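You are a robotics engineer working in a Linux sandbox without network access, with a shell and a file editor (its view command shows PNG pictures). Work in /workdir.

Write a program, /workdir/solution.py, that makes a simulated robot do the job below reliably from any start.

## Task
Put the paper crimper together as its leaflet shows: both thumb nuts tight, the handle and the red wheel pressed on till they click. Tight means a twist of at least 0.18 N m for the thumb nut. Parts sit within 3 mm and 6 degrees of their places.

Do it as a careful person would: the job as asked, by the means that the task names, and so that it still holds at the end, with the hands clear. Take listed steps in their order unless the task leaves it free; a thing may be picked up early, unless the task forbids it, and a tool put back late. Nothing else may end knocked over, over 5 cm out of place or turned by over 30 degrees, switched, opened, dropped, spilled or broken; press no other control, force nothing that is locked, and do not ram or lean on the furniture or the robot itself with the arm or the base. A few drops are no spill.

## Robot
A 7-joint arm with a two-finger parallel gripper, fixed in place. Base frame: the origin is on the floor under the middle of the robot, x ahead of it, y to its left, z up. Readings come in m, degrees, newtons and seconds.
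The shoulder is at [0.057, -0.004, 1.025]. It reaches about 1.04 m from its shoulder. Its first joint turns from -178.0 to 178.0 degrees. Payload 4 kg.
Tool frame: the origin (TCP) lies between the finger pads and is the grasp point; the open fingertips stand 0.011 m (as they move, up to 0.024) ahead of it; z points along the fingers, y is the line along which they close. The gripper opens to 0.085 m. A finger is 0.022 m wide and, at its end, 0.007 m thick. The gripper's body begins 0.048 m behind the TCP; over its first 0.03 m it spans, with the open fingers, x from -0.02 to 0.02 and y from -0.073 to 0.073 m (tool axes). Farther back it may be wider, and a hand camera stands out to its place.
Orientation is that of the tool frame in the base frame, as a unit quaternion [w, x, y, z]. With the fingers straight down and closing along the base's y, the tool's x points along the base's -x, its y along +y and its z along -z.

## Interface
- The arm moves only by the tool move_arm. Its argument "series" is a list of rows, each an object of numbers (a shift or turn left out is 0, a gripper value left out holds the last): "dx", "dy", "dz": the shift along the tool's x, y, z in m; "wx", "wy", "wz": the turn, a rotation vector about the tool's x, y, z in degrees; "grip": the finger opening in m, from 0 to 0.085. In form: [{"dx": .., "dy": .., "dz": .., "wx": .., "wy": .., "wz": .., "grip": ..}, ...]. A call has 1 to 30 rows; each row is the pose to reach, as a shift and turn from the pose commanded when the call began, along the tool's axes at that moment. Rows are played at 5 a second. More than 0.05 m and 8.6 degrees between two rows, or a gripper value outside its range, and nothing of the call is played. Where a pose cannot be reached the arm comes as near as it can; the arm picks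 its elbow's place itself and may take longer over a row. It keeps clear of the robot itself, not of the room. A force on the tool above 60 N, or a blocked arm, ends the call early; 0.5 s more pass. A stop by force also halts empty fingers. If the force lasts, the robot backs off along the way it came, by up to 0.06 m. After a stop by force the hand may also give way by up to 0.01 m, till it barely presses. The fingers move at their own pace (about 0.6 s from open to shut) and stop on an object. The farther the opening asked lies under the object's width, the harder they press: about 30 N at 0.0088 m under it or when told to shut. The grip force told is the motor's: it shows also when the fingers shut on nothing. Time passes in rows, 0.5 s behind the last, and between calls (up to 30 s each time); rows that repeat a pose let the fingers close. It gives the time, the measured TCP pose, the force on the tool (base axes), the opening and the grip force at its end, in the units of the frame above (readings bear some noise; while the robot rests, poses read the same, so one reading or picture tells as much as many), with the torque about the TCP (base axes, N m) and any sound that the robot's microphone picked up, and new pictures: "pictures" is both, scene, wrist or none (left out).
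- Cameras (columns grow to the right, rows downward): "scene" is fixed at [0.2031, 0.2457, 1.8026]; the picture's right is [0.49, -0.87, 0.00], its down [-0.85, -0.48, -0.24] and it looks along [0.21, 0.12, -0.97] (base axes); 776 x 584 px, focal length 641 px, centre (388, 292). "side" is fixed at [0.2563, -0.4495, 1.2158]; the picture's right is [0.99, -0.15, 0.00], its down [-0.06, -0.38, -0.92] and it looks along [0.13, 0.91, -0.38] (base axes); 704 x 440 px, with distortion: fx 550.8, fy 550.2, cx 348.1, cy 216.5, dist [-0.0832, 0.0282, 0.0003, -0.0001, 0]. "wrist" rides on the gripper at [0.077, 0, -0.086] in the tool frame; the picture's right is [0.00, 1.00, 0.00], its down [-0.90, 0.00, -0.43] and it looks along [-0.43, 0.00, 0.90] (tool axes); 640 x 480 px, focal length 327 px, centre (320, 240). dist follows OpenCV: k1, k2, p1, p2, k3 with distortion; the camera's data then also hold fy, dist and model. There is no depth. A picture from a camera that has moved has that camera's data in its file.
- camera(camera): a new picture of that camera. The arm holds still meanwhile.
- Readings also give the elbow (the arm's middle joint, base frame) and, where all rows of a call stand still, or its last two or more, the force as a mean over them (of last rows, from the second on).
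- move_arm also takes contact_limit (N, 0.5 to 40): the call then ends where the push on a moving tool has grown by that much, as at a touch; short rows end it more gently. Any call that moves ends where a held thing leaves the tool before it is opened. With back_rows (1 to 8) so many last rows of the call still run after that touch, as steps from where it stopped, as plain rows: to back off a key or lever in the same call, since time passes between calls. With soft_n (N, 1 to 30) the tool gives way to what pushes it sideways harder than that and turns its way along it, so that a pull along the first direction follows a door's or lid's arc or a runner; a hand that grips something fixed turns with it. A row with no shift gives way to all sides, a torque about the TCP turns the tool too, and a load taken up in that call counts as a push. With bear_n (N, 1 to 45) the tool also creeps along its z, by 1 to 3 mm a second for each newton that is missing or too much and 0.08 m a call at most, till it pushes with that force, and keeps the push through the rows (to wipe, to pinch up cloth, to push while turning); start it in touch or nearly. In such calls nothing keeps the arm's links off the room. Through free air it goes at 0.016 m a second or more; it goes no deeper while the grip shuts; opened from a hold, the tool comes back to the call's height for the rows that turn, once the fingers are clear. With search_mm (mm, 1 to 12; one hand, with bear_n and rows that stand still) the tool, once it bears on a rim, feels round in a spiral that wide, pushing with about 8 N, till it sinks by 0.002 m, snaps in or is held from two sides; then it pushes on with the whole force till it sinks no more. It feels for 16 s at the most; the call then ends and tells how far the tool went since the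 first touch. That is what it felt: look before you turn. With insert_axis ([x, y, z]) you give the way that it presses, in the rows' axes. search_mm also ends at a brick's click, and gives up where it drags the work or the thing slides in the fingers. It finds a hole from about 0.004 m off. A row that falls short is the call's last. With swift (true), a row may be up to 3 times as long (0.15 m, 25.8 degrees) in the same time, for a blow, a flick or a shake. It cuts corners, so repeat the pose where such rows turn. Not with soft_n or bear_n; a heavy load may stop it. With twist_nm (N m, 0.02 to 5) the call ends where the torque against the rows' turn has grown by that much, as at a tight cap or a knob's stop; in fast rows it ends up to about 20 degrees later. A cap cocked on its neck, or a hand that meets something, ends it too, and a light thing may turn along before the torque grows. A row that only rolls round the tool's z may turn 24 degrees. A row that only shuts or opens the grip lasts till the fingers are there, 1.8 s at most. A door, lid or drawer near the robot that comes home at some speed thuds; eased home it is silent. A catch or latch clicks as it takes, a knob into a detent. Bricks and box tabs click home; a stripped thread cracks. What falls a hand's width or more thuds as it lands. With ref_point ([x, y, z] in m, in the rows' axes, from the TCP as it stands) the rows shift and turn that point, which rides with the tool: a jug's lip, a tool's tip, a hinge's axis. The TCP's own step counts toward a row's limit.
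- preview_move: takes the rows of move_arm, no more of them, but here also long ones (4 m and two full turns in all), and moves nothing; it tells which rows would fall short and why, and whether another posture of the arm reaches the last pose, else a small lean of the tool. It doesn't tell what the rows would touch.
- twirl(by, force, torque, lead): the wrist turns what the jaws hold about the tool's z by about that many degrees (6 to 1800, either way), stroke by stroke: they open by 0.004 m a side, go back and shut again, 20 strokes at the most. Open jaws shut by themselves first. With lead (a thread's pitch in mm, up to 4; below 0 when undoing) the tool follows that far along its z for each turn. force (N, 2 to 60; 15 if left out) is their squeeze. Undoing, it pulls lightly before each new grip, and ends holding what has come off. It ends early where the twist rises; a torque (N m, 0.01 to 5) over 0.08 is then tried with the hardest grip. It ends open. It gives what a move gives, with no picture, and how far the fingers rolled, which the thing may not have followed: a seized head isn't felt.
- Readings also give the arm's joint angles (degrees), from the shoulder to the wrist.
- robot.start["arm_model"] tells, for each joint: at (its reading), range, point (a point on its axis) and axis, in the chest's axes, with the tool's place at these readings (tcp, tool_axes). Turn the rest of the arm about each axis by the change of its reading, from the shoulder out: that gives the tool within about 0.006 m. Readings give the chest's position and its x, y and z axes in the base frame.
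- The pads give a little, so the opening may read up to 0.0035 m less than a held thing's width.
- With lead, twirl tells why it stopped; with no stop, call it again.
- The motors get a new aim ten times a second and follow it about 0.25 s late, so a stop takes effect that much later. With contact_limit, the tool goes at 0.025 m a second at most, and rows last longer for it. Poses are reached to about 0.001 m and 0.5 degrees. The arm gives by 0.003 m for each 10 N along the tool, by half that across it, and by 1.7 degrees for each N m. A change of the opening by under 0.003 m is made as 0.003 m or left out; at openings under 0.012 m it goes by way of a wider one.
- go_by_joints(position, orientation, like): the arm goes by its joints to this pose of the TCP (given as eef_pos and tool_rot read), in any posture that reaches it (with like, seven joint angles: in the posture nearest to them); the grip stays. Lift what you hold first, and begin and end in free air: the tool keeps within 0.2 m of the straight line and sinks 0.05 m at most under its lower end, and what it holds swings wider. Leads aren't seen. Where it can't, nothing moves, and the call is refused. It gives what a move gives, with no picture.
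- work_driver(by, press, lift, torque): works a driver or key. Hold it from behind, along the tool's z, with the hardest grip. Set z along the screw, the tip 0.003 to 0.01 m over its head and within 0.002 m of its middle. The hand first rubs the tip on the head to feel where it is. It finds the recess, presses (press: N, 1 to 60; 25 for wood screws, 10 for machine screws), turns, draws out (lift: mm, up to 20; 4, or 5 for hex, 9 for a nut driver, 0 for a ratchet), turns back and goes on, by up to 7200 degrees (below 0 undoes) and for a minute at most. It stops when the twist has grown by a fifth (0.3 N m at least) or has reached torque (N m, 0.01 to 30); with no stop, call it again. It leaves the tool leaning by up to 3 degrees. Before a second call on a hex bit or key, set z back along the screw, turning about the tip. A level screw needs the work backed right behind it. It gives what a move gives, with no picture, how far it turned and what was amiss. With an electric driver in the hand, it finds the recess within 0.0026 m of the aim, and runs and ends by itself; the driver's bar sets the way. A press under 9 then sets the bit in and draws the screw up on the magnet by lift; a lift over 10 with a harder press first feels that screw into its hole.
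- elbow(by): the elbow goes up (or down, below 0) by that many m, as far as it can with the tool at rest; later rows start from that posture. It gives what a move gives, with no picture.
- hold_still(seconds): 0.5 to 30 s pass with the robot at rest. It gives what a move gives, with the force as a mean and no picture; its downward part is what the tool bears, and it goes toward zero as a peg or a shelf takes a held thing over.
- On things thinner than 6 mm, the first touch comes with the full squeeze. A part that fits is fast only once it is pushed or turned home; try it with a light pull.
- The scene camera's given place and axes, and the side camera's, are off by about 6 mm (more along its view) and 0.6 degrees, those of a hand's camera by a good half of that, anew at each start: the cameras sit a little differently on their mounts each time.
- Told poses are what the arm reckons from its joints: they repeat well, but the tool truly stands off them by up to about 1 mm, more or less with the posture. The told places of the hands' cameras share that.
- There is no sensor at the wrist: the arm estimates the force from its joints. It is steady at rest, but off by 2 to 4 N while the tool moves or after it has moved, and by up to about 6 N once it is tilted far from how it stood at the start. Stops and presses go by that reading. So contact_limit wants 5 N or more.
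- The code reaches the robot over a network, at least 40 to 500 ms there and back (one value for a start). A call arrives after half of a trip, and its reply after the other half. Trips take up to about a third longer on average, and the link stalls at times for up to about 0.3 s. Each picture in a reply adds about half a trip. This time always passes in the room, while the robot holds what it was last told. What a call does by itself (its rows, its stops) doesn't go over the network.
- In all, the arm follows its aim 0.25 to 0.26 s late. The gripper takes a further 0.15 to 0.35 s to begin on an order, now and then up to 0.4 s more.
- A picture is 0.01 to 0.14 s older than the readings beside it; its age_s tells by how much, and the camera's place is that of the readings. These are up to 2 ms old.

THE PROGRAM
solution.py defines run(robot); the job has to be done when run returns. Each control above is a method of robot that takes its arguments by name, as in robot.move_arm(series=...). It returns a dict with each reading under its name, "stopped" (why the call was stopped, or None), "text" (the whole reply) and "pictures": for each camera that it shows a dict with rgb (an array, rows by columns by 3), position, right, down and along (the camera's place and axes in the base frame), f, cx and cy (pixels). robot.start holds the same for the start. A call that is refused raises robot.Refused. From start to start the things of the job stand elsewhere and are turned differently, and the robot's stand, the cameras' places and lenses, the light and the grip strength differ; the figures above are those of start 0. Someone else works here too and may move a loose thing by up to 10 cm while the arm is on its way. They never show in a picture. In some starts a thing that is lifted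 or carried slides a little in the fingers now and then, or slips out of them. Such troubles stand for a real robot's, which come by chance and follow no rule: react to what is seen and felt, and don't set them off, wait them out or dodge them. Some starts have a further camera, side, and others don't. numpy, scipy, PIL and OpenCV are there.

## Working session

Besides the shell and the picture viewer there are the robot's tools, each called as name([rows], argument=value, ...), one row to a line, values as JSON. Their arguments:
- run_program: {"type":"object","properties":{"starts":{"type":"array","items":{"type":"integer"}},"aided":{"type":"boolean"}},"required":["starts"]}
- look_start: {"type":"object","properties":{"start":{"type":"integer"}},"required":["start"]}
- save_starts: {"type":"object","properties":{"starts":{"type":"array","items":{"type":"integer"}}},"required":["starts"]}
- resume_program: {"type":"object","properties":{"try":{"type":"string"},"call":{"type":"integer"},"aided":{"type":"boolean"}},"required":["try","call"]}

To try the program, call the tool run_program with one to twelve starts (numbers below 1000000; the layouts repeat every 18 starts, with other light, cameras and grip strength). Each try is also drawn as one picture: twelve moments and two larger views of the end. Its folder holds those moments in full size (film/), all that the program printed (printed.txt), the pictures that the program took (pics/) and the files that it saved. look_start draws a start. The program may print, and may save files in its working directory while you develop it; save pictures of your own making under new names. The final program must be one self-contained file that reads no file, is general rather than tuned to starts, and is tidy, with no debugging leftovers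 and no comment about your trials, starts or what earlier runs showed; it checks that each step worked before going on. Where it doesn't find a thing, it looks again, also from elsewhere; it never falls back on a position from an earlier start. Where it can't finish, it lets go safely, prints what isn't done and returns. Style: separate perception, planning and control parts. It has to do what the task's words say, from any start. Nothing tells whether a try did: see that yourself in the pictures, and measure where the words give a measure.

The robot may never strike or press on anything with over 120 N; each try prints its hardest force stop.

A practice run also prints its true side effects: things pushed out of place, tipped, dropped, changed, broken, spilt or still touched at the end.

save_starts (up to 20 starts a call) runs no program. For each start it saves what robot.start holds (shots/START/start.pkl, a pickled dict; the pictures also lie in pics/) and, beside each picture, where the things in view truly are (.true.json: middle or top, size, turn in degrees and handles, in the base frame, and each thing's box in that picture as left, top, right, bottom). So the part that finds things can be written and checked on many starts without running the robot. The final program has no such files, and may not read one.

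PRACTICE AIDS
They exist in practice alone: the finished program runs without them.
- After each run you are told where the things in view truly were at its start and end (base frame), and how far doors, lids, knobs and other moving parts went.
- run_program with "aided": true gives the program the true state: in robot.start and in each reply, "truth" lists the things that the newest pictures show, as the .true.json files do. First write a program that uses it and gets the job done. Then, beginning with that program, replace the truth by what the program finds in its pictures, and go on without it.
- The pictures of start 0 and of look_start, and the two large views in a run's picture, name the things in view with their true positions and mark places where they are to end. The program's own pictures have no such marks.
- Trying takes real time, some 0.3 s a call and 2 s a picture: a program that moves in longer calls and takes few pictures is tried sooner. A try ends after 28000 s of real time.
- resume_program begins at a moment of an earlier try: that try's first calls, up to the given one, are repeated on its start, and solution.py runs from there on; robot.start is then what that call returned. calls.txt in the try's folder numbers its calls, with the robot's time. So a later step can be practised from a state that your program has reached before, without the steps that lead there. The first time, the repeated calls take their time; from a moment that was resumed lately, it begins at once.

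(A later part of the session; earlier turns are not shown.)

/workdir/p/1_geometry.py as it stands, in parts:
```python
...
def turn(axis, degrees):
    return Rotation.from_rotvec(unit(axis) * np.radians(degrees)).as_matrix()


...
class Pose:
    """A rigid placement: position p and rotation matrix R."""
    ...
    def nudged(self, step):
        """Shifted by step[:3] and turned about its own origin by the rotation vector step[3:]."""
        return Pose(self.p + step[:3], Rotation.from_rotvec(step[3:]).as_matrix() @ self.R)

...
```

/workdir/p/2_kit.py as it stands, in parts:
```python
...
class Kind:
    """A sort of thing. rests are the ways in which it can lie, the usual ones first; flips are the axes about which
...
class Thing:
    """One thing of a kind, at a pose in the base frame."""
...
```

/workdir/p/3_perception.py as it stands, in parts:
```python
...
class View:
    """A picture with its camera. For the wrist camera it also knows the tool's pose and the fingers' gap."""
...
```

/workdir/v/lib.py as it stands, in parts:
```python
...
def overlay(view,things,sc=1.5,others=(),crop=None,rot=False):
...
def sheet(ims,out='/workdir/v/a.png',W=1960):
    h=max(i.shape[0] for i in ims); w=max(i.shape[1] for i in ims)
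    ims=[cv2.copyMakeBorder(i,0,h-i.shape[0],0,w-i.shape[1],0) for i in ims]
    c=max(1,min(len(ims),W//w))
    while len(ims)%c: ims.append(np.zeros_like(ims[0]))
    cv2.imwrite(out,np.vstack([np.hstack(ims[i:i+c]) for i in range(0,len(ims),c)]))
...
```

```bash
cd /workdir && cat p/3_perception.py; cat v/lib.py v/t1.py; cat src/base.py
```

```text
# ======================================================================================================================
# Perception
# ======================================================================================================================

class View:
    """A picture with its camera. For the wrist camera it also knows the tool's pose and the fingers' gap."""

    def __init__(self, picture, mount=None, gap=None):
        rgb = picture["rgb"]
        self.f, self.middle = picture["f"], np.array([picture["cx"], picture["cy"]]) - 0.5
        if picture.get("dist") is not None:
            lens = np.array([[self.f, 0, self.middle[0]], [0, picture.get("fy", self.f), self.middle[1]], [0, 0, 1]])
            pinhole = lens.copy()
            pinhole[1, 1] = self.f
            rgb = cv2.undistort(rgb, lens, np.array(picture["dist"], float), None, pinhole)
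        self.image = cv2.GaussianBlur(rgb.astype(np.float32), (0, 0), 0.6)
        self.size = np.array(rgb.shape[1::-1])
        axes = np.array([picture["right"], picture["down"], picture["along"]]).T
        self.camera = Pose(picture["position"], Rotation.from_matrix(axes).as_matrix())
        self.tool, self.hand, self.layers = None, [], {}
        if mount is not None:
            self.tool = self.camera @ CAMERA_MOUNT.inv()
            self.camera = self.tool @ mount
            self.hand = [(shape, self.tool) for shape in hand_shapes(round(gap / MM))[:2]]

    def project(self, points):
        q = self.camera.inv() @ points
        return q[..., :2] / np.maximum(q[..., 2:], 1e-3) * self.f + self.middle

    def frames(self, points, border=6):
        """Which of the points fall inside the picture."""
        pixels = self.project(points)
        ahead = (points - self.camera.p) @ self.camera.R[:, 2] > 0.04
        return ahead & (pixels > border).all(-1) & (pixels < self.size - border).all(-1)

    def sees(self, points, others=()):
        """Which of the points are in the picture and hidden neither by the hand nor by the other things."""
        seen = self.frames(points)
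        for shape, pose in self.hand + [(thing.kind.shape, thing.pose) for thing in others]:
            if seen.any() and self.may_hide(shape, pose, points):
                local = pose.inv()
                seen[seen] = ~shape.hides(local @ self.camera.p, local @ points[seen])
        return seen

    def may_hide(self, shape, pose, points):
        sight, to_shape = unit(points - self.camera.p), pose @ shape.centre - self.camera.p
        return np.linalg.norm(np.cross(sight, to_shape), axis=1).min() < shape.radius

    def pixel_size(self, point):
        return float((point - self.camera.p) @ self.camera.R[:, 2]) / self.f

    def layer(self, name):
        """A map of how much each pixel has a colour (0 to 1), or the picture's structure tensor."""
        if not self.layers:
            self.layers = colour_layers(self.image)
            gx, gy = (cv2.Sobel(self.image, cv2.CV_32F, *order, scale=1 / 8) for order in ((1, 0), (0, 1)))
            self.layers["tensor"] = np.dstack([(gx * gx).sum(2), 2 * (gx * gy).sum(2), (gy * gy).sum(2)])
            self.layers["clear"] = np.ones(self.image.shape[:2], np.float32)
            for shape, pose in self.hand:
                self.layers["clear"] *= 1 - cv2.dilate(self.silhouette(shape, pose), np.ones((7, 7)))
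        return self.layers[name]

    def silhouette(self, shape, pose):
        mask = np.zeros(self.image.shape[:2], np.uint8)
        for solid in shape.solids:
            pixels = np.clip(self.project(pose @ solid.corners), -4000, 4000)
            cv2.fillConvexPoly(mask, cv2.convexHull(np.round(pixels * 16).astype(np.int32)), 1, shift=4)
        return mask


def sample(layer, pixels):
    pixels = np.atleast_3d(pixels.astype(np.float32)) if pixels.ndim == 3 else pixels[None].astype(np.float32)
    return cv2.remap(layer, pixels, None, cv2.INTER_LINEAR)


def colour_layers(image):
    """Rates each pixel for each of the kit's colours, by chroma and by brightness against the bench and trays."""
    r, g, b = np.moveaxis(np.log(image + 8), 2, 0)
    redness, blueness, bright = r - g, b - g, image.max(2)
    blue = ramp(blueness, 0.1, 0.17) * ramp(-redness, -0.05, 0.03)
    plain = (1 - ramp(np.abs(blueness), 0.12, 0.2)) * (1 - ramp(np.abs(redness), 0.16, 0.24))
    ground = (bright > 80) & (bright < 235) & (redness < -0.02) & ((plain > 0.5) | (blue > 0.5))
    light = bright / (np.median(bright[ground]) if ground.sum() > 500 else 160)
    grain = np.sqrt(np.maximum(cv2.blur(light * light, (5, 5)) - cv2.blur(light, (5, 5)) ** 2, 0))
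    grey = plain * ramp(light, 0.35, 0.5)
    layers = {"blue": blue * ramp(light, 0.25, 0.35),
              "teal": ramp(-redness, 0.15, 0.26) * ramp(-blueness, -0.15, -0.08) * ramp(blueness, -0.4, -0.3),
              "gold": ramp(-blueness, 0.25, 0.5) * ramp(-redness, -0.7, -0.5),
              "red": ramp(redness, 0.3, 0.55) * ramp(blueness, -0.4, -0.25),
              "black": ramp(-light, -0.62, -0.48) * ramp(-blueness, -0.3, -0.2) * ramp(blueness, -0.4, -0.25)
              * (1 - ramp(np.abs(redness), 0.2, 0.3)),
              "paper": plain * ramp(light, 1.08, 1.22),
              "white": grey * (0.5 + 0.5 * ramp(light, 1.08, 1.22)),
              "steel": plain * (0.5 + 0.5 * ramp(grain, 0.04, 0.1))}
    return {name: layer.astype(np.float32) for name, layer in layers.items()}


class Outline:
    """The edge points of a shape at a pose that a view shows, with their pixels and outward normals there."""

    def __init__(self, shape, pose, view, others=(), hidden_by_hand=True):
        eye = pose.inv() @ view.camera.p
        points, tangents, outward, silhouette = shape.outline(eye)
        self.facing = len(points)
        seen = view.sees(pose @ points, others) if hidden_by_hand else view.frames(pose @ points)
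        points, tangents, outward = points[seen], tangents[seen], outward[seen]
        beyond = eye + (points + 1.2 * MM * outward - eye) * 3
        self.outer = silhouette[seen] & ~shape.hides(eye, beyond)
        self.points = pose @ points
        self.pixels = view.project(self.points)
        along = unit(view.project(pose @ (points + 1e-4 * tangents)) - self.pixels)
        normals = along[:, ::-1] * (1, -1)
        outwards = view.project(pose @ (points + 1e-4 * outward)) - self.pixels
        self.normals = normals * np.where((normals * outwards).sum(1) < 0, -1, 1)[:, None]

    def __len__(self):
        return len(self.points)

    def match(self, view, reach):
        """For each point, how many pixels outward the picture's edge lies, and how far it is to be trusted."""
        steps = np.arange(-reach - 1, reach + 1.01, 0.5)
        ray = self.pixels[:, None] + steps[:, None] * self.normals[:, None]
        along = (self.normals[:, ::-1] * (1, -1))[:, None]
        profile = sum(sample(view.image, ray + k * along) for k in (-1.2, 0, 1.2)) / 3
        slope, steps = np.linalg.norm(profile[:, 2:] - profile[:, :-2], axis=2), steps[1:-1]
        inner = slope[:, 1:-1]
        merit = inner * (inner >= slope[:, :-2]) * (inner > slope[:, 2:]) * np.exp(-0.8 * (steps[1:-1] / reach) ** 2)
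        rows, best = np.arange(len(self)), merit.argmax(1) + 1
        before, peak, after = (slope[rows, best + k] for k in (-1, 0, 1))
        offsets = steps[best] + np.clip(0.25 * (before - after) / np.minimum(before - 2 * peak + after, -1e-6), -1, 1)
        return offsets, ramp(peak, 3, 13) * (merit.max(1) > 0)

    def jacobian(self, view, origin):
        """How far each point moves outward, in pixels, for a nudge of the shape about an origin."""
        q = view.camera.inv() @ self.points
        slopes = np.c_[self.normals, -(self.normals * q[:, :2]).sum(1) / q[:, 2]] * (view.f / q[:, 2:])
        slopes = slopes @ view.camera.R.T
        return np.c_[slopes, np.cross(self.points - origin, slopes)]


def stiffness(shift_mm, turn_degrees, axes=LEVEL):
    """The weight of a belief about a pose that is good to so many mm and degrees along the given axes."""
    weight = np.zeros((6, 6))
    weight[:3, :3] = axes @ np.diag((np.array(shift_mm, float) * MM) ** -2) @ axes.T
    weight[3:, 3:] = axes @ np.diag(np.radians(turn_degrees) ** -2) @ axes.T
    return weight


def robust_step(groups, weight, offset, reach):
    """The step that best meets groups of edge equations (jacobian, offsets, trust) and a belief that it is -offset."""
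    step = np.zeros(len(offset))
    for _ in range(6):
        normal, pull = weight.copy(), -weight @ offset
        for jacobian, offsets, trust in groups:
            w = trust / (1 + ((offsets - jacobian @ step) / max(0.6, reach / 4)) ** 2) ** 2
            w *= 4 * min(1, 100 / len(w))
            normal += (jacobian * w[:, None]).T @ jacobian
            pull += (jacobian * w[:, None]).T @ offsets
        step = np.linalg.solve(normal, pull)
    return step


def fit(shape, start, views, belief, others=(), reaches=(4, 3, 2, 2), prior=None):
    """Moves a shape from a pose till its edges lie on those in the views. belief ties it to the prior pose."""
    pose, prior = start, prior or start
    for reach in reaches:
        outlines = [(Outline(shape, pose, view, others), view) for view in views]
        groups = [(o.jacobian(view, pose.p), *o.match(view, reach)) for o, view in outlines if len(o) > 10]
        pose = pose.nudged(robust_step(groups, belief, pose.offset_from(prior), reach))
    return pose


def rate(kind, pose, view, others=()):
    """How well a view bears out a thing at a pose, from 0 to 1: by its edges and by its colour."""
    outline = Outline(kind.shape, pose, view, others)
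    if len(outline) < max(20, 0.15 * outline.facing) or outline.outer.sum() < 8:
        return 0.0
    offsets, trust = outline.match(view, 2)
    support = np.average(np.sqrt(trust) * ramp(-np.abs(offsets), -1.6, -0.7), weights=1 + outline.outer)
    inset = max(1.5, 1.5 * MM / view.pixel_size(pose.p))
    pixels, normals = outline.pixels[outline.outer], outline.normals[outline.outer]
    inside = np.maximum(*(sample(view.layer(kind.colour), pixels - k * inset * normals) for k in (1, 2))).mean()
    return float(support * ramp(inside, 0.05, 0.5))


def best_shift(kind, pose, view, shifts, others=()):
    """Of the shifts of a thing from a pose, the one that suits the view best: its score and the shifted pose."""
    outline = Outline(kind.shape, pose, view, others)
    if len(outline) < max(20, 0.15 * outline.facing) or outline.outer.sum() < 8:
        return -1.0, pose
    some = slice(None, None, 1 + len(outline) // 200)
    normals, outer = outline.normals[some], outline.outer[some]
    pixels = view.project(outline.points[some] + shifts[:, None])
    squares = np.c_[normals[:, 0] ** 2, normals.prod(1), normals[:, 1] ** 2]
    slope = np.sqrt(np.maximum((sample(view.layer("tensor"), pixels) * squares).sum(2), 0))
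    score = (slope / (slope + 6)).mean(1)
    if outer.any():
        colour = view.layer(kind.colour)
        inside, outside = (sample(colour, pixels[:, outer] + k * normals[outer]) for k in (-2, 2))
        score += 0.7 * (inside - outside).mean(1)
    return float(score.max()), pose.shifted(shifts[score.argmax()])


def grid(a, b, reach, step):
    """Shifts along two directions, on a square grid."""
    steps = np.arange(-int(reach / step), int(reach / step) + 1) * step
    return np.array([i * a + j * b for i in steps for j in steps])


def plan_view(view, layer, height, middle, radius, cell):
    """A layer as it would look from straight above if all lay at one height, and which of its cells are seen."""
    steps = np.arange(-int(radius / cell), int(radius / cell) + 1) * cell
    points = np.dstack([*np.meshgrid(middle[0] + steps, middle[1] + steps), np.full((len(steps),) * 2, height)])
    pixels = np.clip(view.project(points), -10, 4000)
    return points, sample(view.layer(layer), pixels), sample(view.layer("clear"), pixels) * view.frames(points, 1)


@lru_cache(maxsize=None)
def footprints(kind, rest_index, cell):
    """For each yaw, a resting thing's footprint and a band round it, as masks that sum to one."""
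    half = int((kind.shape.radius + 12 * MM) / cell) + 2
    band = np.ones((2 * int(max(3 * MM, 0.07 * kind.shape.radius) / cell + 1) + 1,) * 2, np.uint8)
    prints, rest = [], kind.rests[rest_index]
    for yaw in kind.yaws(rest, 6 if kind.shape.radius > 0.05 else 15):
        pose = kind.resting(rest, yaw, np.zeros(3), 0)
        inside = np.zeros((2 * half + 1,) * 2, np.uint8)
        for solid in kind.shape.solids:
            corners = np.round(((pose @ solid.corners)[:, :2] / cell + half) * 16).astype(np.int32)
            cv2.fillConvexPoly(inside, cv2.convexHull(corners), 1, shift=4)
        around = cv2.dilate(inside, band, iterations=2) - cv2.dilate(inside, band if band.size > 9 else None)
        prints.append((yaw, inside.astype(np.float32) / inside.sum(), around.astype(np.float32) / around.sum()))
    return prints


def likely_places(kind, rest_index, view, middle, radius, floor, count):
    """Places (with a yaw and a score) where a patch of the kind's colour has about its footprint."""
    cell = max(1.5 * MM, kind.shape.radius / 35)
    lying = Thing(kind, kind.resting(kind.rests[rest_index], 0, middle, floor))
    height = floor + min(lying.centre[2] - floor, 0.012 if kind is FRAME else 0.02)
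    points, colour, seen = plan_view(view, kind.colour, height, middle, radius + kind.shape.radius, cell)
    best, best_yaw = np.zeros_like(colour), np.zeros_like(colour)
    for yaw, inside, around in footprints(kind, rest_index, cell):
        share, within, band_share, outside = (cv2.filter2D(layer, -1, mask, borderType=cv2.BORDER_CONSTANT)
                                              for mask in (inside, around) for layer in (seen, colour * seen))
        score = (within / np.maximum(share, 0.7) - outside / np.maximum(band_share, 0.5))
        best_yaw[score > best] = yaw
        best = np.maximum(best, score)
    best[np.linalg.norm(points[..., :2] - middle[:2], axis=2) > radius] = 0
    places = []
    while len(places) < count and best.max() > 0.17:
        at = np.unravel_index(best.argmax(), best.shape)
        places.append((points[at], float(best_yaw[at]), float(best[at])))
        best[np.linalg.norm(points - points[at], axis=2) < min(0.7 * kind.shape.radius, 0.035)] = 0
    return places


LYING = stiffness((20, 20, 0.4), (0.15, 0.15, 20))


def settle(kind, rest, place, yaw, floor, view, others):
    """Searches and fits a resting thing near a place; None where the view doesn't show enough of it."""
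    pixel = view.pixel_size(place)
    yaws = kind.yaws(rest, 10)
    if kind.shape.radius > 0.05 and len(yaws) > 1:
        turns = (0, 90, 180, 270) if kind.shape.radius > 0.12 else (0, 180)
        yaws = [yaw + k + t for k in (-4, -2, 0, 2, 4) for t in turns if t <= yaws[-1]]
    shifts = grid(X, Y, max(7 * MM, 5 * pixel), max(1.3 * pixel, 0.8 * MM))
    tried = [best_shift(kind, kind.resting(rest, y, place, floor), view, shifts, others) for y in yaws]
    tried.sort(key=lambda t: -t[0])
    rivals = [tried[0]] + [t for t in tried if t[1].distance(tried[0][1])[1] > 45][:1]
    things = []
    for score, start in rivals:
        if score > 0.25:
            pose = fit(kind.shape, start, [view], LYING, others, (4, 3, 2))
            things.append(Thing(kind, pose, rate(kind, pose, view, others)))
    return max(things, key=lambda thing: thing.quality, default=None)


def find(kind, view, middle, radius, floors, others=(), count=1, rests=None, least=0.55):
    """The resting things of a kind that a view shows round a place, best first. floors(place) gives the heights
    that a thing may lie on there."""
    found = []
    for index in range(len(kind.rests)) if rests is None else rests:
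        for place, yaw, _ in likely_places(kind, index, view, middle, radius, floors(middle)[0], count + 2):
            for floor in floors(place):
                thing = settle(kind, kind.rests[index], place, yaw, floor, view, others)
                if thing and thing.quality > least:
                    found.append((thing.quality - 0.03 * index, thing))
    kept = []
    for _, thing in sorted(found, key=lambda f: -f[0]):
        if not any(overlap(thing, other) for other in kept):
            kept.append(thing)
    return kept[:count]


def overlap(a, b):
    """Whether two things would fill the same space."""
    if np.linalg.norm(a.centre - b.centre) > a.kind.shape.radius + b.kind.shape.radius:
        return False
    small, large = sorted((a, b), key=lambda thing: thing.kind.shape.radius)
    points = (large.pose.inv() @ small.pose) @ small.kind.shape.skin(4 * MM)
    return np.mean(large.kind.shape.distance(points) < 1.5 * MM) > 0.25


def find_frame(view, middle, radius):
    """The frame, known by its teal base and turned so that its red stripe is where the view shows it."""
    for frame in find(FRAME, view, middle, radius, lambda place: [BENCH], count=2, least=0.3):
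        for flip in (LEVEL, turn(Z, 180)):
            pose = frame.pose @ Pose(R=flip)
            stripe = pose @ (np.array([(x, y, 12) for x in range(-24, 25, 6) for y in (-70, -66)]) * MM)
            if sample(view.layer("red"), view.project(stripe)).mean() > 0.35:
                return Thing(FRAME, pose, frame.quality)
    return None


def calibrate(frame, views, mount):
    """Fits the frame's pose and the camera's place on the hand together, to the frame's edges in views from
    several sides and to the open pads in them."""
    belief = np.zeros((12, 12))
    belief[:6, :6], belief[6:, 6:] = stiffness((30, 30, 3), (0.1, 0.1, 10)), stiffness((5, 5, 5), (0.6, 0.6, 0.6))
    prior = Pose(np.r_[frame.p[:2], BENCH], turn(Z, frame.yaw))
    for reach in (10, 7, 5, 4, 3, 2, 2):
        groups = []
        for view in views:
            view.camera = view.tool @ mount
            to_tool = np.kron(np.eye(2), view.tool.R)
            for shape, pose in ((FRAME.shape, frame), (OPEN_PADS, view.tool)):
                outline = Outline(shape, pose, view, hidden_by_hand=shape is FRAME.shape)
                if len(outline) > 30:
                    jacobian = np.c_[outline.jacobian(view, frame.p) * (shape is FRAME.shape),
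                                     -outline.jacobian(view, view.camera.p) @ to_tool]
                    groups.append((jacobian, *outline.match(view, reach)))
        step = robust_step(groups, belief, np.r_[frame.offset_from(prior), mount.offset_from(CAMERA_MOUNT)], reach)
        frame, mount = frame.nudged(step[:6]), mount.nudged(step[6:])
    for view in views:
        view.camera = view.tool @ mount
    return frame, mount

import glob,pickle,json,time,os,sys
exec(''.join(open(f).read() for f in sorted(glob.glob('/workdir/p/[1-9]*.py'))))
np.set_printoptions(precision=2,suppress=True,linewidth=200)
def overlay(view,things,sc=1.5,others=(),crop=None,rot=False):
    im=cv2.resize(np.clip(view.image,0,255).astype(np.uint8)[:,:,::-1],None,fx=sc,fy=sc,interpolation=cv2.INTER_CUBIC); U=[]
    for t in things:
        o=Outline(t.kind.shape,t.pose,view,[x for x in others if x is not t])
        if not len(o): continue
        d,w=o.match(view,2); U.append(o.pixels)
        for u,a,b in zip(o.pixels,d,w): cv2.circle(im,tuple(np.round(((u+.5)*sc-.5)*8).astype(int)),7,(0,255,0) if abs(a)<1 and b>.2 else (255,0,255),-1,cv2.LINE_AA,3)
        if not crop: cv2.putText(im,'%s %.2f'%(t.kind.name[:4],t.quality),tuple((o.pixels.max(0)*sc).astype(int)),0,.5,(0,255,255),1)
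    if crop:
        c=(U[0].min(0)+U[0].max(0))/2*sc if U else np.array(im.shape[1::-1])/2; W,H=crop
        x=int(np.clip(c[0]-W/2,0,im.shape[1]-W));y=int(np.clip(c[1]-H/2,0,im.shape[0]-H)); im=im[y:y+H,x:x+W]
    return im[::-1,::-1].copy() if rot else im
def sheet(ims,out='/workdir/v/a.png',W=1960):
    h=max(i.shape[0] for i in ims); w=max(i.shape[1] for i in ims)
    ims=[cv2.copyMakeBorder(i,0,h-i.shape[0],0,w-i.shape[1],0) for i in ims]
    c=max(1,min(len(ims),W//w))
    while len(ims)%c: ims.append(np.zeros_like(ims[0]))
    cv2.imwrite(out,np.vstack([np.hstack(ims[i:i+c]) for i in range(0,len(ims),c)]))
def truth(d):
    seen={}
    for c in ['scene','side','wrist']:
        for t in json.load(open(f'/workdir/shots/{d}/pics/000_{c}.true.json'))['things']: seen[(t['name'],tuple(t['centre']))]=t
    return list(seen.values())
exec(open('/workdir/v/lib.py').read())
FR={}
for d in os.listdir('shots'):
    for t in truth(d):
        if t['name']=='crimper frame': FR[int(d)%18]=t['centre']
print(sorted(FR.items()))
for d in sorted(os.listdir('shots'),key=int):
    s=pickle.load(open(f'shots/{d}/start.pkl','rb')); out=[]
    t0=time.time()
    for c in('scene','wrist'):
        v=View(s['pictures'][c],*((CAMERA_MOUNT,.085) if c=='wrist' else ()))
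        f=find_frame(v,np.array([.3,.1,BENCH]),.7)
        out.append(f and (((f.pose.p-FR.get(int(d)%18,[0,0,0]))[:2]*1e3).round().tolist(),round(f.pose.yaw),round(f.quality,2)))
    print(d,out,round(time.time()-t0,1))
vs=[View(pickle.load(open(f'runs/004_start5/v{i:02d}.pkl','rb'))['pictures']['wrist'],CAMERA_MOUNT,.085) for i in range(32)]
for ids in ([0,6,13],[1,7,14],[9,5,12],[0,1,2,4,5,6,7,8,9,10,11,12,13,14]):
    f,m=calibrate(Pose([.487,.112,.74],turn(Z,-90)),[vs[i] for i in ids],CAMERA_MOUNT); print(f.p*1e3,f.yaw,m.offset_from(CAMERA_MOUNT)*1e3)
import numpy as np, cv2, pickle, time
from scipy.spatial.transform import Rotation as Rot

def quat_R(q): return Rot.from_quat([q[1],q[2],q[3],q[0]]).as_matrix()
def R_quat(R):
    q=Rot.from_matrix(R).as_quat(); return [float(q[3]),float(q[0]),float(q[1]),float(q[2])]
def Rz(d): return Rot.from_euler('z',d,degrees=True).as_matrix()
def Ry(d): return Rot.from_euler('y',d,degrees=True).as_matrix()
def Rx(d): return Rot.from_euler('x',d,degrees=True).as_matrix()
DOWN=np.diag([-1.,1,-1])
def down(yaw,tilt=0):
    "camera looks toward yaw; tilt>0 swings the fingers toward yaw"
    return Rz(yaw)@Ry(-tilt)@DOWN
CAM_T=np.array([0.077,0,-0.086])
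CAM_TILT=25.5
class Arm:
    def __init__(s,robot):
        s.r=robot; s.last=robot.start
        s.p=np.array(robot.start['eef_pos']); s.R=quat_R(robot.start['tool_rot']); s.n=0
    def row(s,p,R):
        d=s.R.T@(p-s.p); w=Rot.from_matrix(s.R.T@R).as_rotvec(degrees=True)
        return dict(dx=float(d[0]),dy=float(d[1]),dz=float(d[2]),wx=float(w[0]),wy=float(w[1]),wz=float(w[2]))
    def go(s,p,R=None,grip=None,step=0.04,astep=8,hold=0,**kw):
        p=np.array(p,float); R=s.R if R is None else R
        rv=Rot.from_matrix(s.R.T@R).as_rotvec()
        n=int(max(1,np.ceil(np.linalg.norm(p-s.p)/step),np.ceil(np.degrees(np.linalg.norm(rv))/astep)))
        poses=[(s.p+(p-s.p)*k/n,s.R@Rot.from_rotvec(rv*k/n).as_matrix()) for k in range(1,n+1)]+[(p,R)]*hold
        while poses:
            ch,poses=poses[:30],poses[30:]
            rows=[s.row(*q) for q in ch]
            if grip is not None:
                for r in rows: r['grip']=grip
            k=dict(kw)
            if poses: k.pop('pictures',None)
            o=s.r.move_arm(series=rows,**k); s.last=o
            s.p,s.R=ch[-1]
            if not o['stopped'] and np.linalg.norm(np.array(o['eef_pos'])-s.p)>0.004 and np.linalg.norm(o['contact_force'])<7:
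                print('SHORT',np.round(s.p,4),o['text']); s.p=np.array(o['eef_pos']); s.R=quat_R(o['tool_rot'])
            if o['stopped']:
                s.p=np.array(o['eef_pos']); s.R=quat_R(o['tool_rot']); print('STOP',o['stopped']); break
        return o
    def snap(s,name,cam='wrist'):
        o=s.r.camera(camera=cam)
        pickle.dump({k:v for k,v in o.items()},open(name+'.pkl','wb'))
        return o
    def look(s,cam_pos,yaw,pitch,name):
        "pitch: angle of the view from straight down"
        R=down(yaw,pitch-CAM_TILT)
        o=s.go(np.array(cam_pos)-R@CAM_T,R,hold=2)
        print(name,np.round(s.p,4),o['eef_pos'],o['joint angles'],o['contact_force'])
        return s.snap(name)
    def aim(s,target,yaw,pitch,dist,name):
        d=Rz(yaw)@np.array([np.sin(np.radians(pitch)),0,-np.cos(np.radians(pitch))])
        return s.look(np.array(target)-d*dist,yaw,pitch,name)
```

View /workdir/start0/pics/000_scene.png

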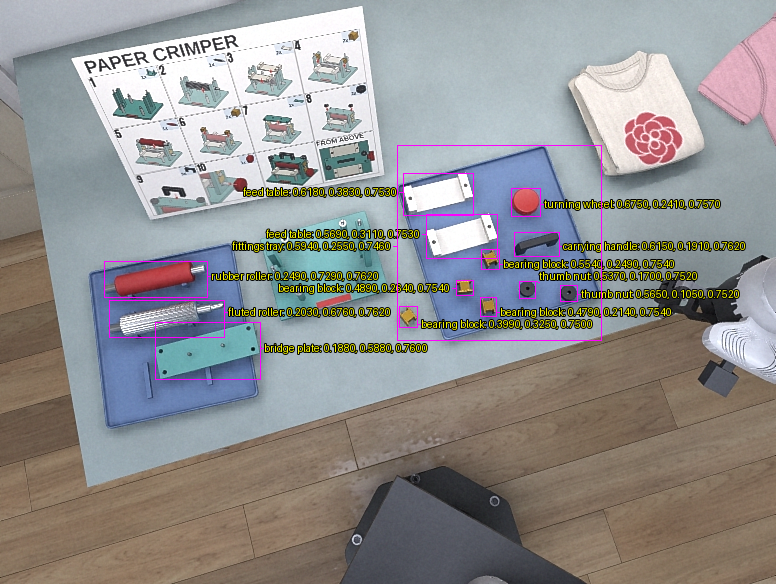

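```bash
cd /workdir && cat v/pk.py v/cal.py v/cal1.py v/par1.json; ls runs/* | head -80; python3 -c "
import json;print(json.dumps(json.load(open('shots/0/pics/000_scene.true.json')))[:3000])"
```

```text
import sys,cv2,numpy as np,pickle
# pk.py out scale files...
out,sc=sys.argv[1],float(sys.argv[2]); fs=sys.argv[3:]
ims=[]
for f in fs:
    im=pickle.load(open(f,'rb'))['pictures']['wrist']['rgb'][::-1,::-1,::-1]
    im=cv2.resize(im,None,fx=sc,fy=sc,interpolation=cv2.INTER_CUBIC if sc>1 else cv2.INTER_AREA)
    cv2.putText(im,f.split('/')[-1],(5,18),0,0.55,(0,255,255),1)
    ims.append(im)
w=ims[0].shape[1]
c=max(1,min(len(ims),1960//w))
while len(ims)%c: ims.append(np.zeros_like(ims[0]))
cv2.imwrite(out,np.vstack([np.hstack(ims[i:i+c]) for i in range(0,len(ims),c)]))
import sys,pickle,glob,json
exec(open('/workdir/src/g0.py').read())
np.set_printoptions(precision=2,suppress=True,linewidth=200)
from scipy.ndimage import map_coordinates
_a=np.radians(25.5)
MOUNT0=Pose([0.0772,0,-0.0861],np.array([[0,1,0],[-np.cos(_a),0,-np.sin(_a)],[-np.sin(_a),0,np.cos(_a)]]).T)
class V:
    def __init__(s,f,opening=0.0853):
        w=pickle.load(open(f,'rb'))['pictures']['wrist']; s.name=f; s.rgb=w['rgb']; s.img=cv2.GaussianBlur(w['rgb'].astype(np.float32),(0,0),0.6)
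        R=Rotation.from_matrix(np.array([w['right'],w['down'],w['along']]).T).as_matrix()
        s.told=Pose(w['position'],R); s.tool=s.told@MOUNT0.inv(); s.f=w['f']; s.c=np.array([w['cx']-.5,w['cy']-.5]); s.opening=opening
    def proj(s,cam,P):
        q=cam.inv()@P; return q[:,:2]/np.maximum(q[:,2:],1e-3)*s.f+s.c
def tipz(w): return 11+np.sqrt(57.1**2-(w/2-5)**2)-43.06
def grip_block(w):
    w*=1e3;t=tipz(w);S=[]
    for s in (1,-1):
        S+=[Solid((-12,12),(s*(w/2-1),s*(w/2+9)),(t-39,t+1.5)),Solid((-15,15),(s*(w/2+3),s*(w/2+21)),(t-62,t-18)),Solid((-9,9),(s*(w/2),s*(w/2+14)),(t-20,t-5)),
            Solid((-21,21),(s*max(w/2-8,0),s*(w/2+25)),(-60,t-42))]
    S.append(Solid((-22,22),(-75,75),(-90,-46)))
    return Shape([s for s in S if not setattr(s,'drawn',False)])
def search(img,uv,n,L):
    s=np.arange(-L-1,L+1.01,0.5); t=np.stack([-n[:,1],n[:,0]],1)
    prof=0
    for k in (-1.2,0,1.2):
        q=(uv+k*t)[:,None]+s[None,:,None]*n[:,None]
        prof=prof+cv2.remap(img,q[...,0].astype(np.float32),q[...,1].astype(np.float32),cv2.INTER_LINEAR)/3
    g=np.linalg.norm(prof[:,2:]-prof[:,:-2],axis=2); s=s[1:-1]
    pk=(g[:,1:-1]>=g[:,:-2])&(g[:,1:-1]>g[:,2:])
    sc=g[:,1:-1]*pk*np.exp(-0.5*(s[1:-1]/(0.8*L))**2)
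    i=sc.argmax(1)+1; r=np.arange(len(i))
    a,b,c=g[r,i-1],g[r,i],g[r,i+1]
    d=s[i]+0.25*(a-c)/np.minimum(a-2*b+c,-1e-6)
    return d,b*(sc.max(1)>0)
def solve(par,free,bodies,views,Ls=(8,5,4,3,2,2),prior=None,verbose=True):
    """bodies(par)-> list of (shape,pose,in_tool)"""
    def cam(par,v): return v.tool@MOUNT0.nudged(np.array([par['mx'],par['my'],par['mz'],par['ma'],par['mb'],par['mc']])*1e-3)
    def pts(par,B,v,sel=None):
        c=cam(par,v); out=[]
        for k,(sh,pose,intool) in enumerate(B):
            if intool: pose=v.tool@pose
            if sel is not None and not len(sel[k]): out.append(None); continue
            P,o,f,sil=sh.outline(pose.inv()@c.p)
            out.append((pose@P,o@pose.R.T,f,sil) if sel is None else v.proj(c,pose@P[sel[k]]))
        return out
    for L in Ls:
        B=bodies(par); M=[]
        for v in views:
            c=cam(par,v); sel=[];tg=[];ns=[];ws=[]
            for k,(P,o,f,sil) in enumerate(pts(par,B,v)):
                uv=v.proj(c,P); ok=f&((c.inv()@P)[:,2]>0.05)&(uv>8).all(1)&(uv<[632,472]).all(1)
                occ=[(sh,v.tool@p if it else p) for sh,p,it in B]+([] if B[k][2] else [(grip_block(v.opening),v.tool)])
                for sh,p in occ:
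                    i=np.flatnonzero(ok)
                    ok[i]&=~sh.hides(p.inv()@c.p,p.inv()@P[i])
                i=np.flatnonzero(ok); sel.append(i)
                if not len(i): continue
                T=B[k][0].rows[i,3:6]@((v.tool@B[k][1]) if B[k][2] else B[k][1]).R.T
                t=unit(v.proj(c,P[i]+1e-4*T)-uv[i]); n=np.stack([-t[:,1],t[:,0]],1)
                d,g=search(v.img,uv[i],n,L)
                tg.append(uv[i]+d[:,None]*n);ns.append(n);ws.append(np.clip((g-3)/12,0,1))
            M.append((sel,np.vstack(tg),np.vstack(ns),np.concatenate(ws)) if tg else None)
            v.M=M[-1]; v.uv=np.vstack([u for u in pts(par,B,v,sel) if u is not None]) if tg else None
        def res(par):
            B=bodies(par); r=[]
            for v,m in zip(views,M):
                if m: r.append(((np.vstack([u for u in pts(par,B,v,m[0]) if u is not None])-m[1])*m[2]).sum(1))
            return np.concatenate(r)
        w0=np.concatenate([m[3] for m in M if m]); r0=res(par)
        if not free: break
        J=np.stack([(res({**par,k:par[k]+1e-6})-r0)/1e-6 for k in free],1)
        dx=np.zeros(len(free))
        for it in range(8):
            r=r0+J@dx; w=w0/(1+(r/max(0.4,L/6))**2)**2
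            H=(J*w[:,None]).T@J+np.eye(len(free))*0.3
            dx=-np.linalg.solve(H,(J*w[:,None]).T@r0)
        for k,d in zip(free,dx): par[k]+=d
        if verbose: print(L,len(r),'inl',(abs(r)<0.7).mean().round(2),'med',np.median(abs(r)).round(2))
    if free: print({k:round(float(par[k]),2) for k in free})
    return par
def draw(views,out,sc=3,crop=None):
    ims=[]
    for v in views:
        im=cv2.resize(v.rgb[:,:,::-1],None,fx=sc,fy=sc,interpolation=cv2.INTER_CUBIC)
        if v.uv is None: continue
        for u,t in zip(v.uv,v.M[1]):
            cv2.circle(im,tuple(np.round(((u+.5)*sc-.5)*8).astype(int)),8,(0,255,0) if np.linalg.norm(u-t)<0.7 else (255,0,255),-1,cv2.LINE_AA,3)
        c=(np.percentile(v.uv,2,0)+np.percentile(v.uv,98,0))/2*sc; W,H=crop or (960,720)
        x=int(np.clip(c[0]-W/2,0,im.shape[1]-W));y=int(np.clip(c[1]-H/2,0,im.shape[0]-H))
        ims.append(im[y:y+H,x:x+W][::-1,::-1])
    c=max(1,min(len(ims),1960//ims[0].shape[1]))
    while len(ims)%c: ims.append(np.zeros_like(ims[0]))
    cv2.imwrite(out,np.vstack([np.hstack(ims[i:i+c]) for i in range(0,len(ims),c)]))
exec(open('/workdir/v/cal.py').read())
views=[V(f'runs/004_start5/v{i:02d}.pkl') for i in (0,1,2,4,5,6,7,8,9,10,11,12,13,14,22)]
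par=dict(mx=0,my=0,mz=0,ma=0,mb=0,mc=0,x=487,y=112,z=741,yaw=-90,bx=95,by=75,bz=8,bv=1,ux0=66,ux1=82,uy0=8.5,uy1=27,uz=104,uv=1,seat=28,px=49,py=49,pd=12,pz=48,pind=5,pinz=60,sx=74,sy=18,sd=6,sz=128,dd=6,dz=110,rx=30,ry0=-74,ry1=-62)
def frame(p):
    S=[Solid((-p['bx'],p['bx']),(-p['by'],p['by']),(0,p['bz']),bevel=p['bv'])]
    for a in (1,-1):
        S.append(Solid((a*p['ux0'],a*p['ux1']),(-p['uy0'],p['uy0']),(p['bz'],p['seat']),bevel=p['uv']))
        for b in (1,-1):
            S+=[Solid((a*p['ux0'],a*p['ux1']),(b*p['uy0'],b*p['uy1']),(p['bz'],p['uz']),bevel=p['uv']),
                rod(2,(p['bz'],p['pz']),p['pd'],(a*p['px'],b*p['py'])),rod(2,(p['pz'],p['pinz']),p['pind'],(a*p['px'],b*p['py']),bevel=1.5),
                rod(2,(p['uz'],p['sz'] if a==b else p['dz']),p['sd'] if a==b else p['dd'],(a*p['sx'],b*p['sy']),bevel=1.5)]
    c=[(-p['rx'],p['ry0'],p['bz']),(p['rx'],p['ry0'],p['bz']),(p['rx'],p['ry1'],p['bz']),(-p['rx'],p['ry1'],p['bz'])]
    m=sum((line(c[i],c[(i+1)%4],Z) for i in range(4)),[])
    return Shape(S,m,spacing=3)
B=lambda p:[(frame(p),Pose(np.array([p['x'],p['y'],p['z']])*MM,turn(Z,p['yaw'])),False)]
par.update(mx=-3.8,my=-2.3,mz=2.5,ma=1.3,mb=-.7,mc=-.8,x=489.3,y=111,z=741.5,bz=10,ux0=68,ux1=80,uz=106,seat=33,px=50,py=47,pz=53,pind=6,pinz=65,sz=128,dz=113,sd=5.5,ry0=-74,ry1=-62)
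base=['mx','my','mz','ma','mb','mc','x','y','z','yaw']
solve(par,base,B,views,Ls=(4,3))
solve(par,[k for k in par if k not in('bx',)],B,views,Ls=(3,3,2,2))
json.dump(par,open('v/par1.json','w'))
draw([views[i] for i in (2,3,4,7)],'v/a.png',sc=2.5)
{"mx": -3.9635141987932045, "my": -2.2933019032691337, "mz": 2.642772308864381, "ma": 1.3172859623770115, "mb": -0.23013002215166167, "mc": -0.9099523022661322, "x": 489.3082848301332, "y": 110.99789818650726, "z": 742.1615749932291, "yaw": -89.91400732861476, "bx": 95, "by": 74.32109471340945, "bz": 9.68380850495433, "bv": 1.4326894001539143, "ux0": 67.99125855035807, "ux1": 79.70917739365252, "uy0": 8.499014969213823, "uy1": 26.615494661523265, "uz": 104.8375386101281, "uv": 1.4393329458498474, "seat": 32.281763008064765, "px": 50.00623421028912, "py": 47.04135426510763, "pd": 11.81219049505204, "pz": 51.89994108222924, "pind": 5.723049113929964, "pinz": 63.416044824556394, "sx": 74.01775049376432, "sy": 17.84217163750847, "sd": 4.70526443701479, "sz": 126.69256800135298, "dd": 5.575497236381784, "dz": 112.00728755030117, "rx": 30.084242316746725, "ry0": -73.42069595482187, "ry1": -62.11934432271851}runs/002_start9:
pics

runs/003_start9:
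calls.txt
film
film.png
frame0.pkl
frame1.pkl
leaf0.pkl
leaf1.pkl
leaf2.pkl
leaf3.pkl
pics
printed.txt
solution.py

runs/004_start5:
calls.txt
film
film.png
half.pkl
pics
printed.txt
shut.pkl
solution.py
v00.pkl
v01.pkl
v02.pkl
v03.pkl
v04.pkl
v05.pkl
v06.pkl
v07.pkl
v08.pkl
v09.pkl
v10.pkl
v11.pkl
v12.pkl
v13.pkl
v14.pkl
v15.pkl
v16.pkl
v17.pkl
v18.pkl
v19.pkl
v20.pkl
v21.pkl
v22.pkl
v23.pkl
v24.pkl
v25.pkl
v26.pkl
v27.pkl
v28.pkl
v29.pkl
v30.pkl
v31.pkl
v32.pkl
v33.pkl
v34.pkl
{"time_s": 0.0, "things": [{"name": "fluted roller", "centre": [0.203, 0.676, 0.762], "size": [0.035, 0.035, 0.19], "yaw": -156.0, "tilt": 90, "foot_top_z": [0.744, 0.779], "box": [109, 300, 224, 337]}, {"name": "rubber roller", "centre": [0.249, 0.729, 0.762], "size": [0.035, 0.035, 0.17], "yaw": -150.0, "tilt": 90, "foot_top_z": [0.744, 0.779], "box": [104, 261, 207, 297]}, {"name": "bridge plate", "centre": [0.188, 0.588, 0.76], "size": [0.166, 0.054, 0.017], "yaw": -46.0, "tilt": 0, "foot_top_z": [0.752, 0.769], "box": [155, 322, 260, 379]}, {"name": "feed table", "centre": [0.618, 0.383, 0.753], "size": [0.114, 0.046, 0.018], "yaw": -47.0, "tilt": 0, "foot_top_z": [0.744, 0.762], "box": [403, 173, 473, 215]}, {"name": "bearing block", "centre": [0.489, 0.264, 0.754], "size": [0.02, 0.026, 0.02], "yaw": -146.0, "tilt": 0, "foot_top_z": [0.744, 0.764], "box": [456, 280, 473, 295]}, {"name": "bearing block", "centre": [0.399, 0.325, 0.75], "size": [0.02, 0.026, 0.02], "yaw": 156.0, "tilt": 0, "foot_top_z": [0.74, 0.76], "box": [399, 306, 417, 327]}, {"name": "feed table", "centre": [0.569, 0.311, 0.753], "size": [0.114, 0.046, 0.018], "yaw": -45.0, "tilt": 0, "foot_top_z": [0.744, 0.762], "box": [426, 214, 497, 258]}, {"name": "bearing block", "centre": [0.554, 0.249, 0.754], "size": [0.02, 0.026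, 0.02], "yaw": 141.0, "tilt": 0, "foot_top_z": [0.744, 0.764], "box": [481, 249, 499, 269]}, {"name": "bearing block", "centre": [0.479, 0.214, 0.754], "size": [0.02, 0.026, 0.02], "yaw": 128.0, "tilt": 0, "foot_top_z": [0.744, 0.764], "box": [480, 297, 496, 316]}, {"name": "thumb nut", "centre": [0.537, 0.17, 0.752], "size": [0.027, 0.027, 0.016], "yaw": -45.0, "tilt": 0, "foot_top_z": [0.744, 0.76], "box": [519, 281, 535, 298]}, {"name": "thumb nut", "centre": [0.565, 0.105, 0.752], "size": [0.027, 0.027, 0.016], "yaw": -174.0, "tilt": 0, "foot_top_z": [0.744, 0.76], "box": [560, 285, 577, 301]}, {"name": "carrying handle", "centre": [0.615, 0.191, 0.762], "size": [0.07, 0.014, 0.036], "yaw": -45.0, "tilt": 0, "foot_top_z": [0.744, 0.78], "box": [514, 232, 559, 256]}, {"name": "turning wheel", "centre": [0.675, 0.241, 0.757], "size": [0.048, 0.048, 0.026], "yaw": -25.0, "tilt": 0, "foot_top_z": [0.744, 0.77], "box": [511, 188, 540, 216]}, {"name": "fittings tray", "centre": [0.594, 0.255, 0.746], "size": [0.28, 0.29, 0.012], "yaw": -45.0, "tilt": 0, "foot_top_z": [0.74, 0.752], "box": [397, 145, 601, 340]}]}
```

```bash
cd /workdir && cat > v/t2.py <<'E'
exec(open('/workdir/v/lib.py').read())
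REF=CAMERA_MOUNT.nudged(np.array([-3.9,-2.3,2.6,1.3,-.2,-.9])*1e-3)
vs=[View(pickle.load(open(f'runs/004_start5/v{i:02d}.pkl','rb'))['pictures']['wrist'],REF,.085) for i in range(32)]
F=Thing(FRAME,Pose([.4893,.111,.74],turn(Z,-89.9)))
K=Kind('pads','black',OPEN_PADS)
ims=[]
for i in (0,6,13,9):
    v=vs[i]; h=v.hand; v.hand=[]
    ims.append(overlay(v,[F,Thing(K,v.tool)],1.5,rot=True))
sheet(ims)
E
python3 v/t2.py
```

```text
(no output)
```

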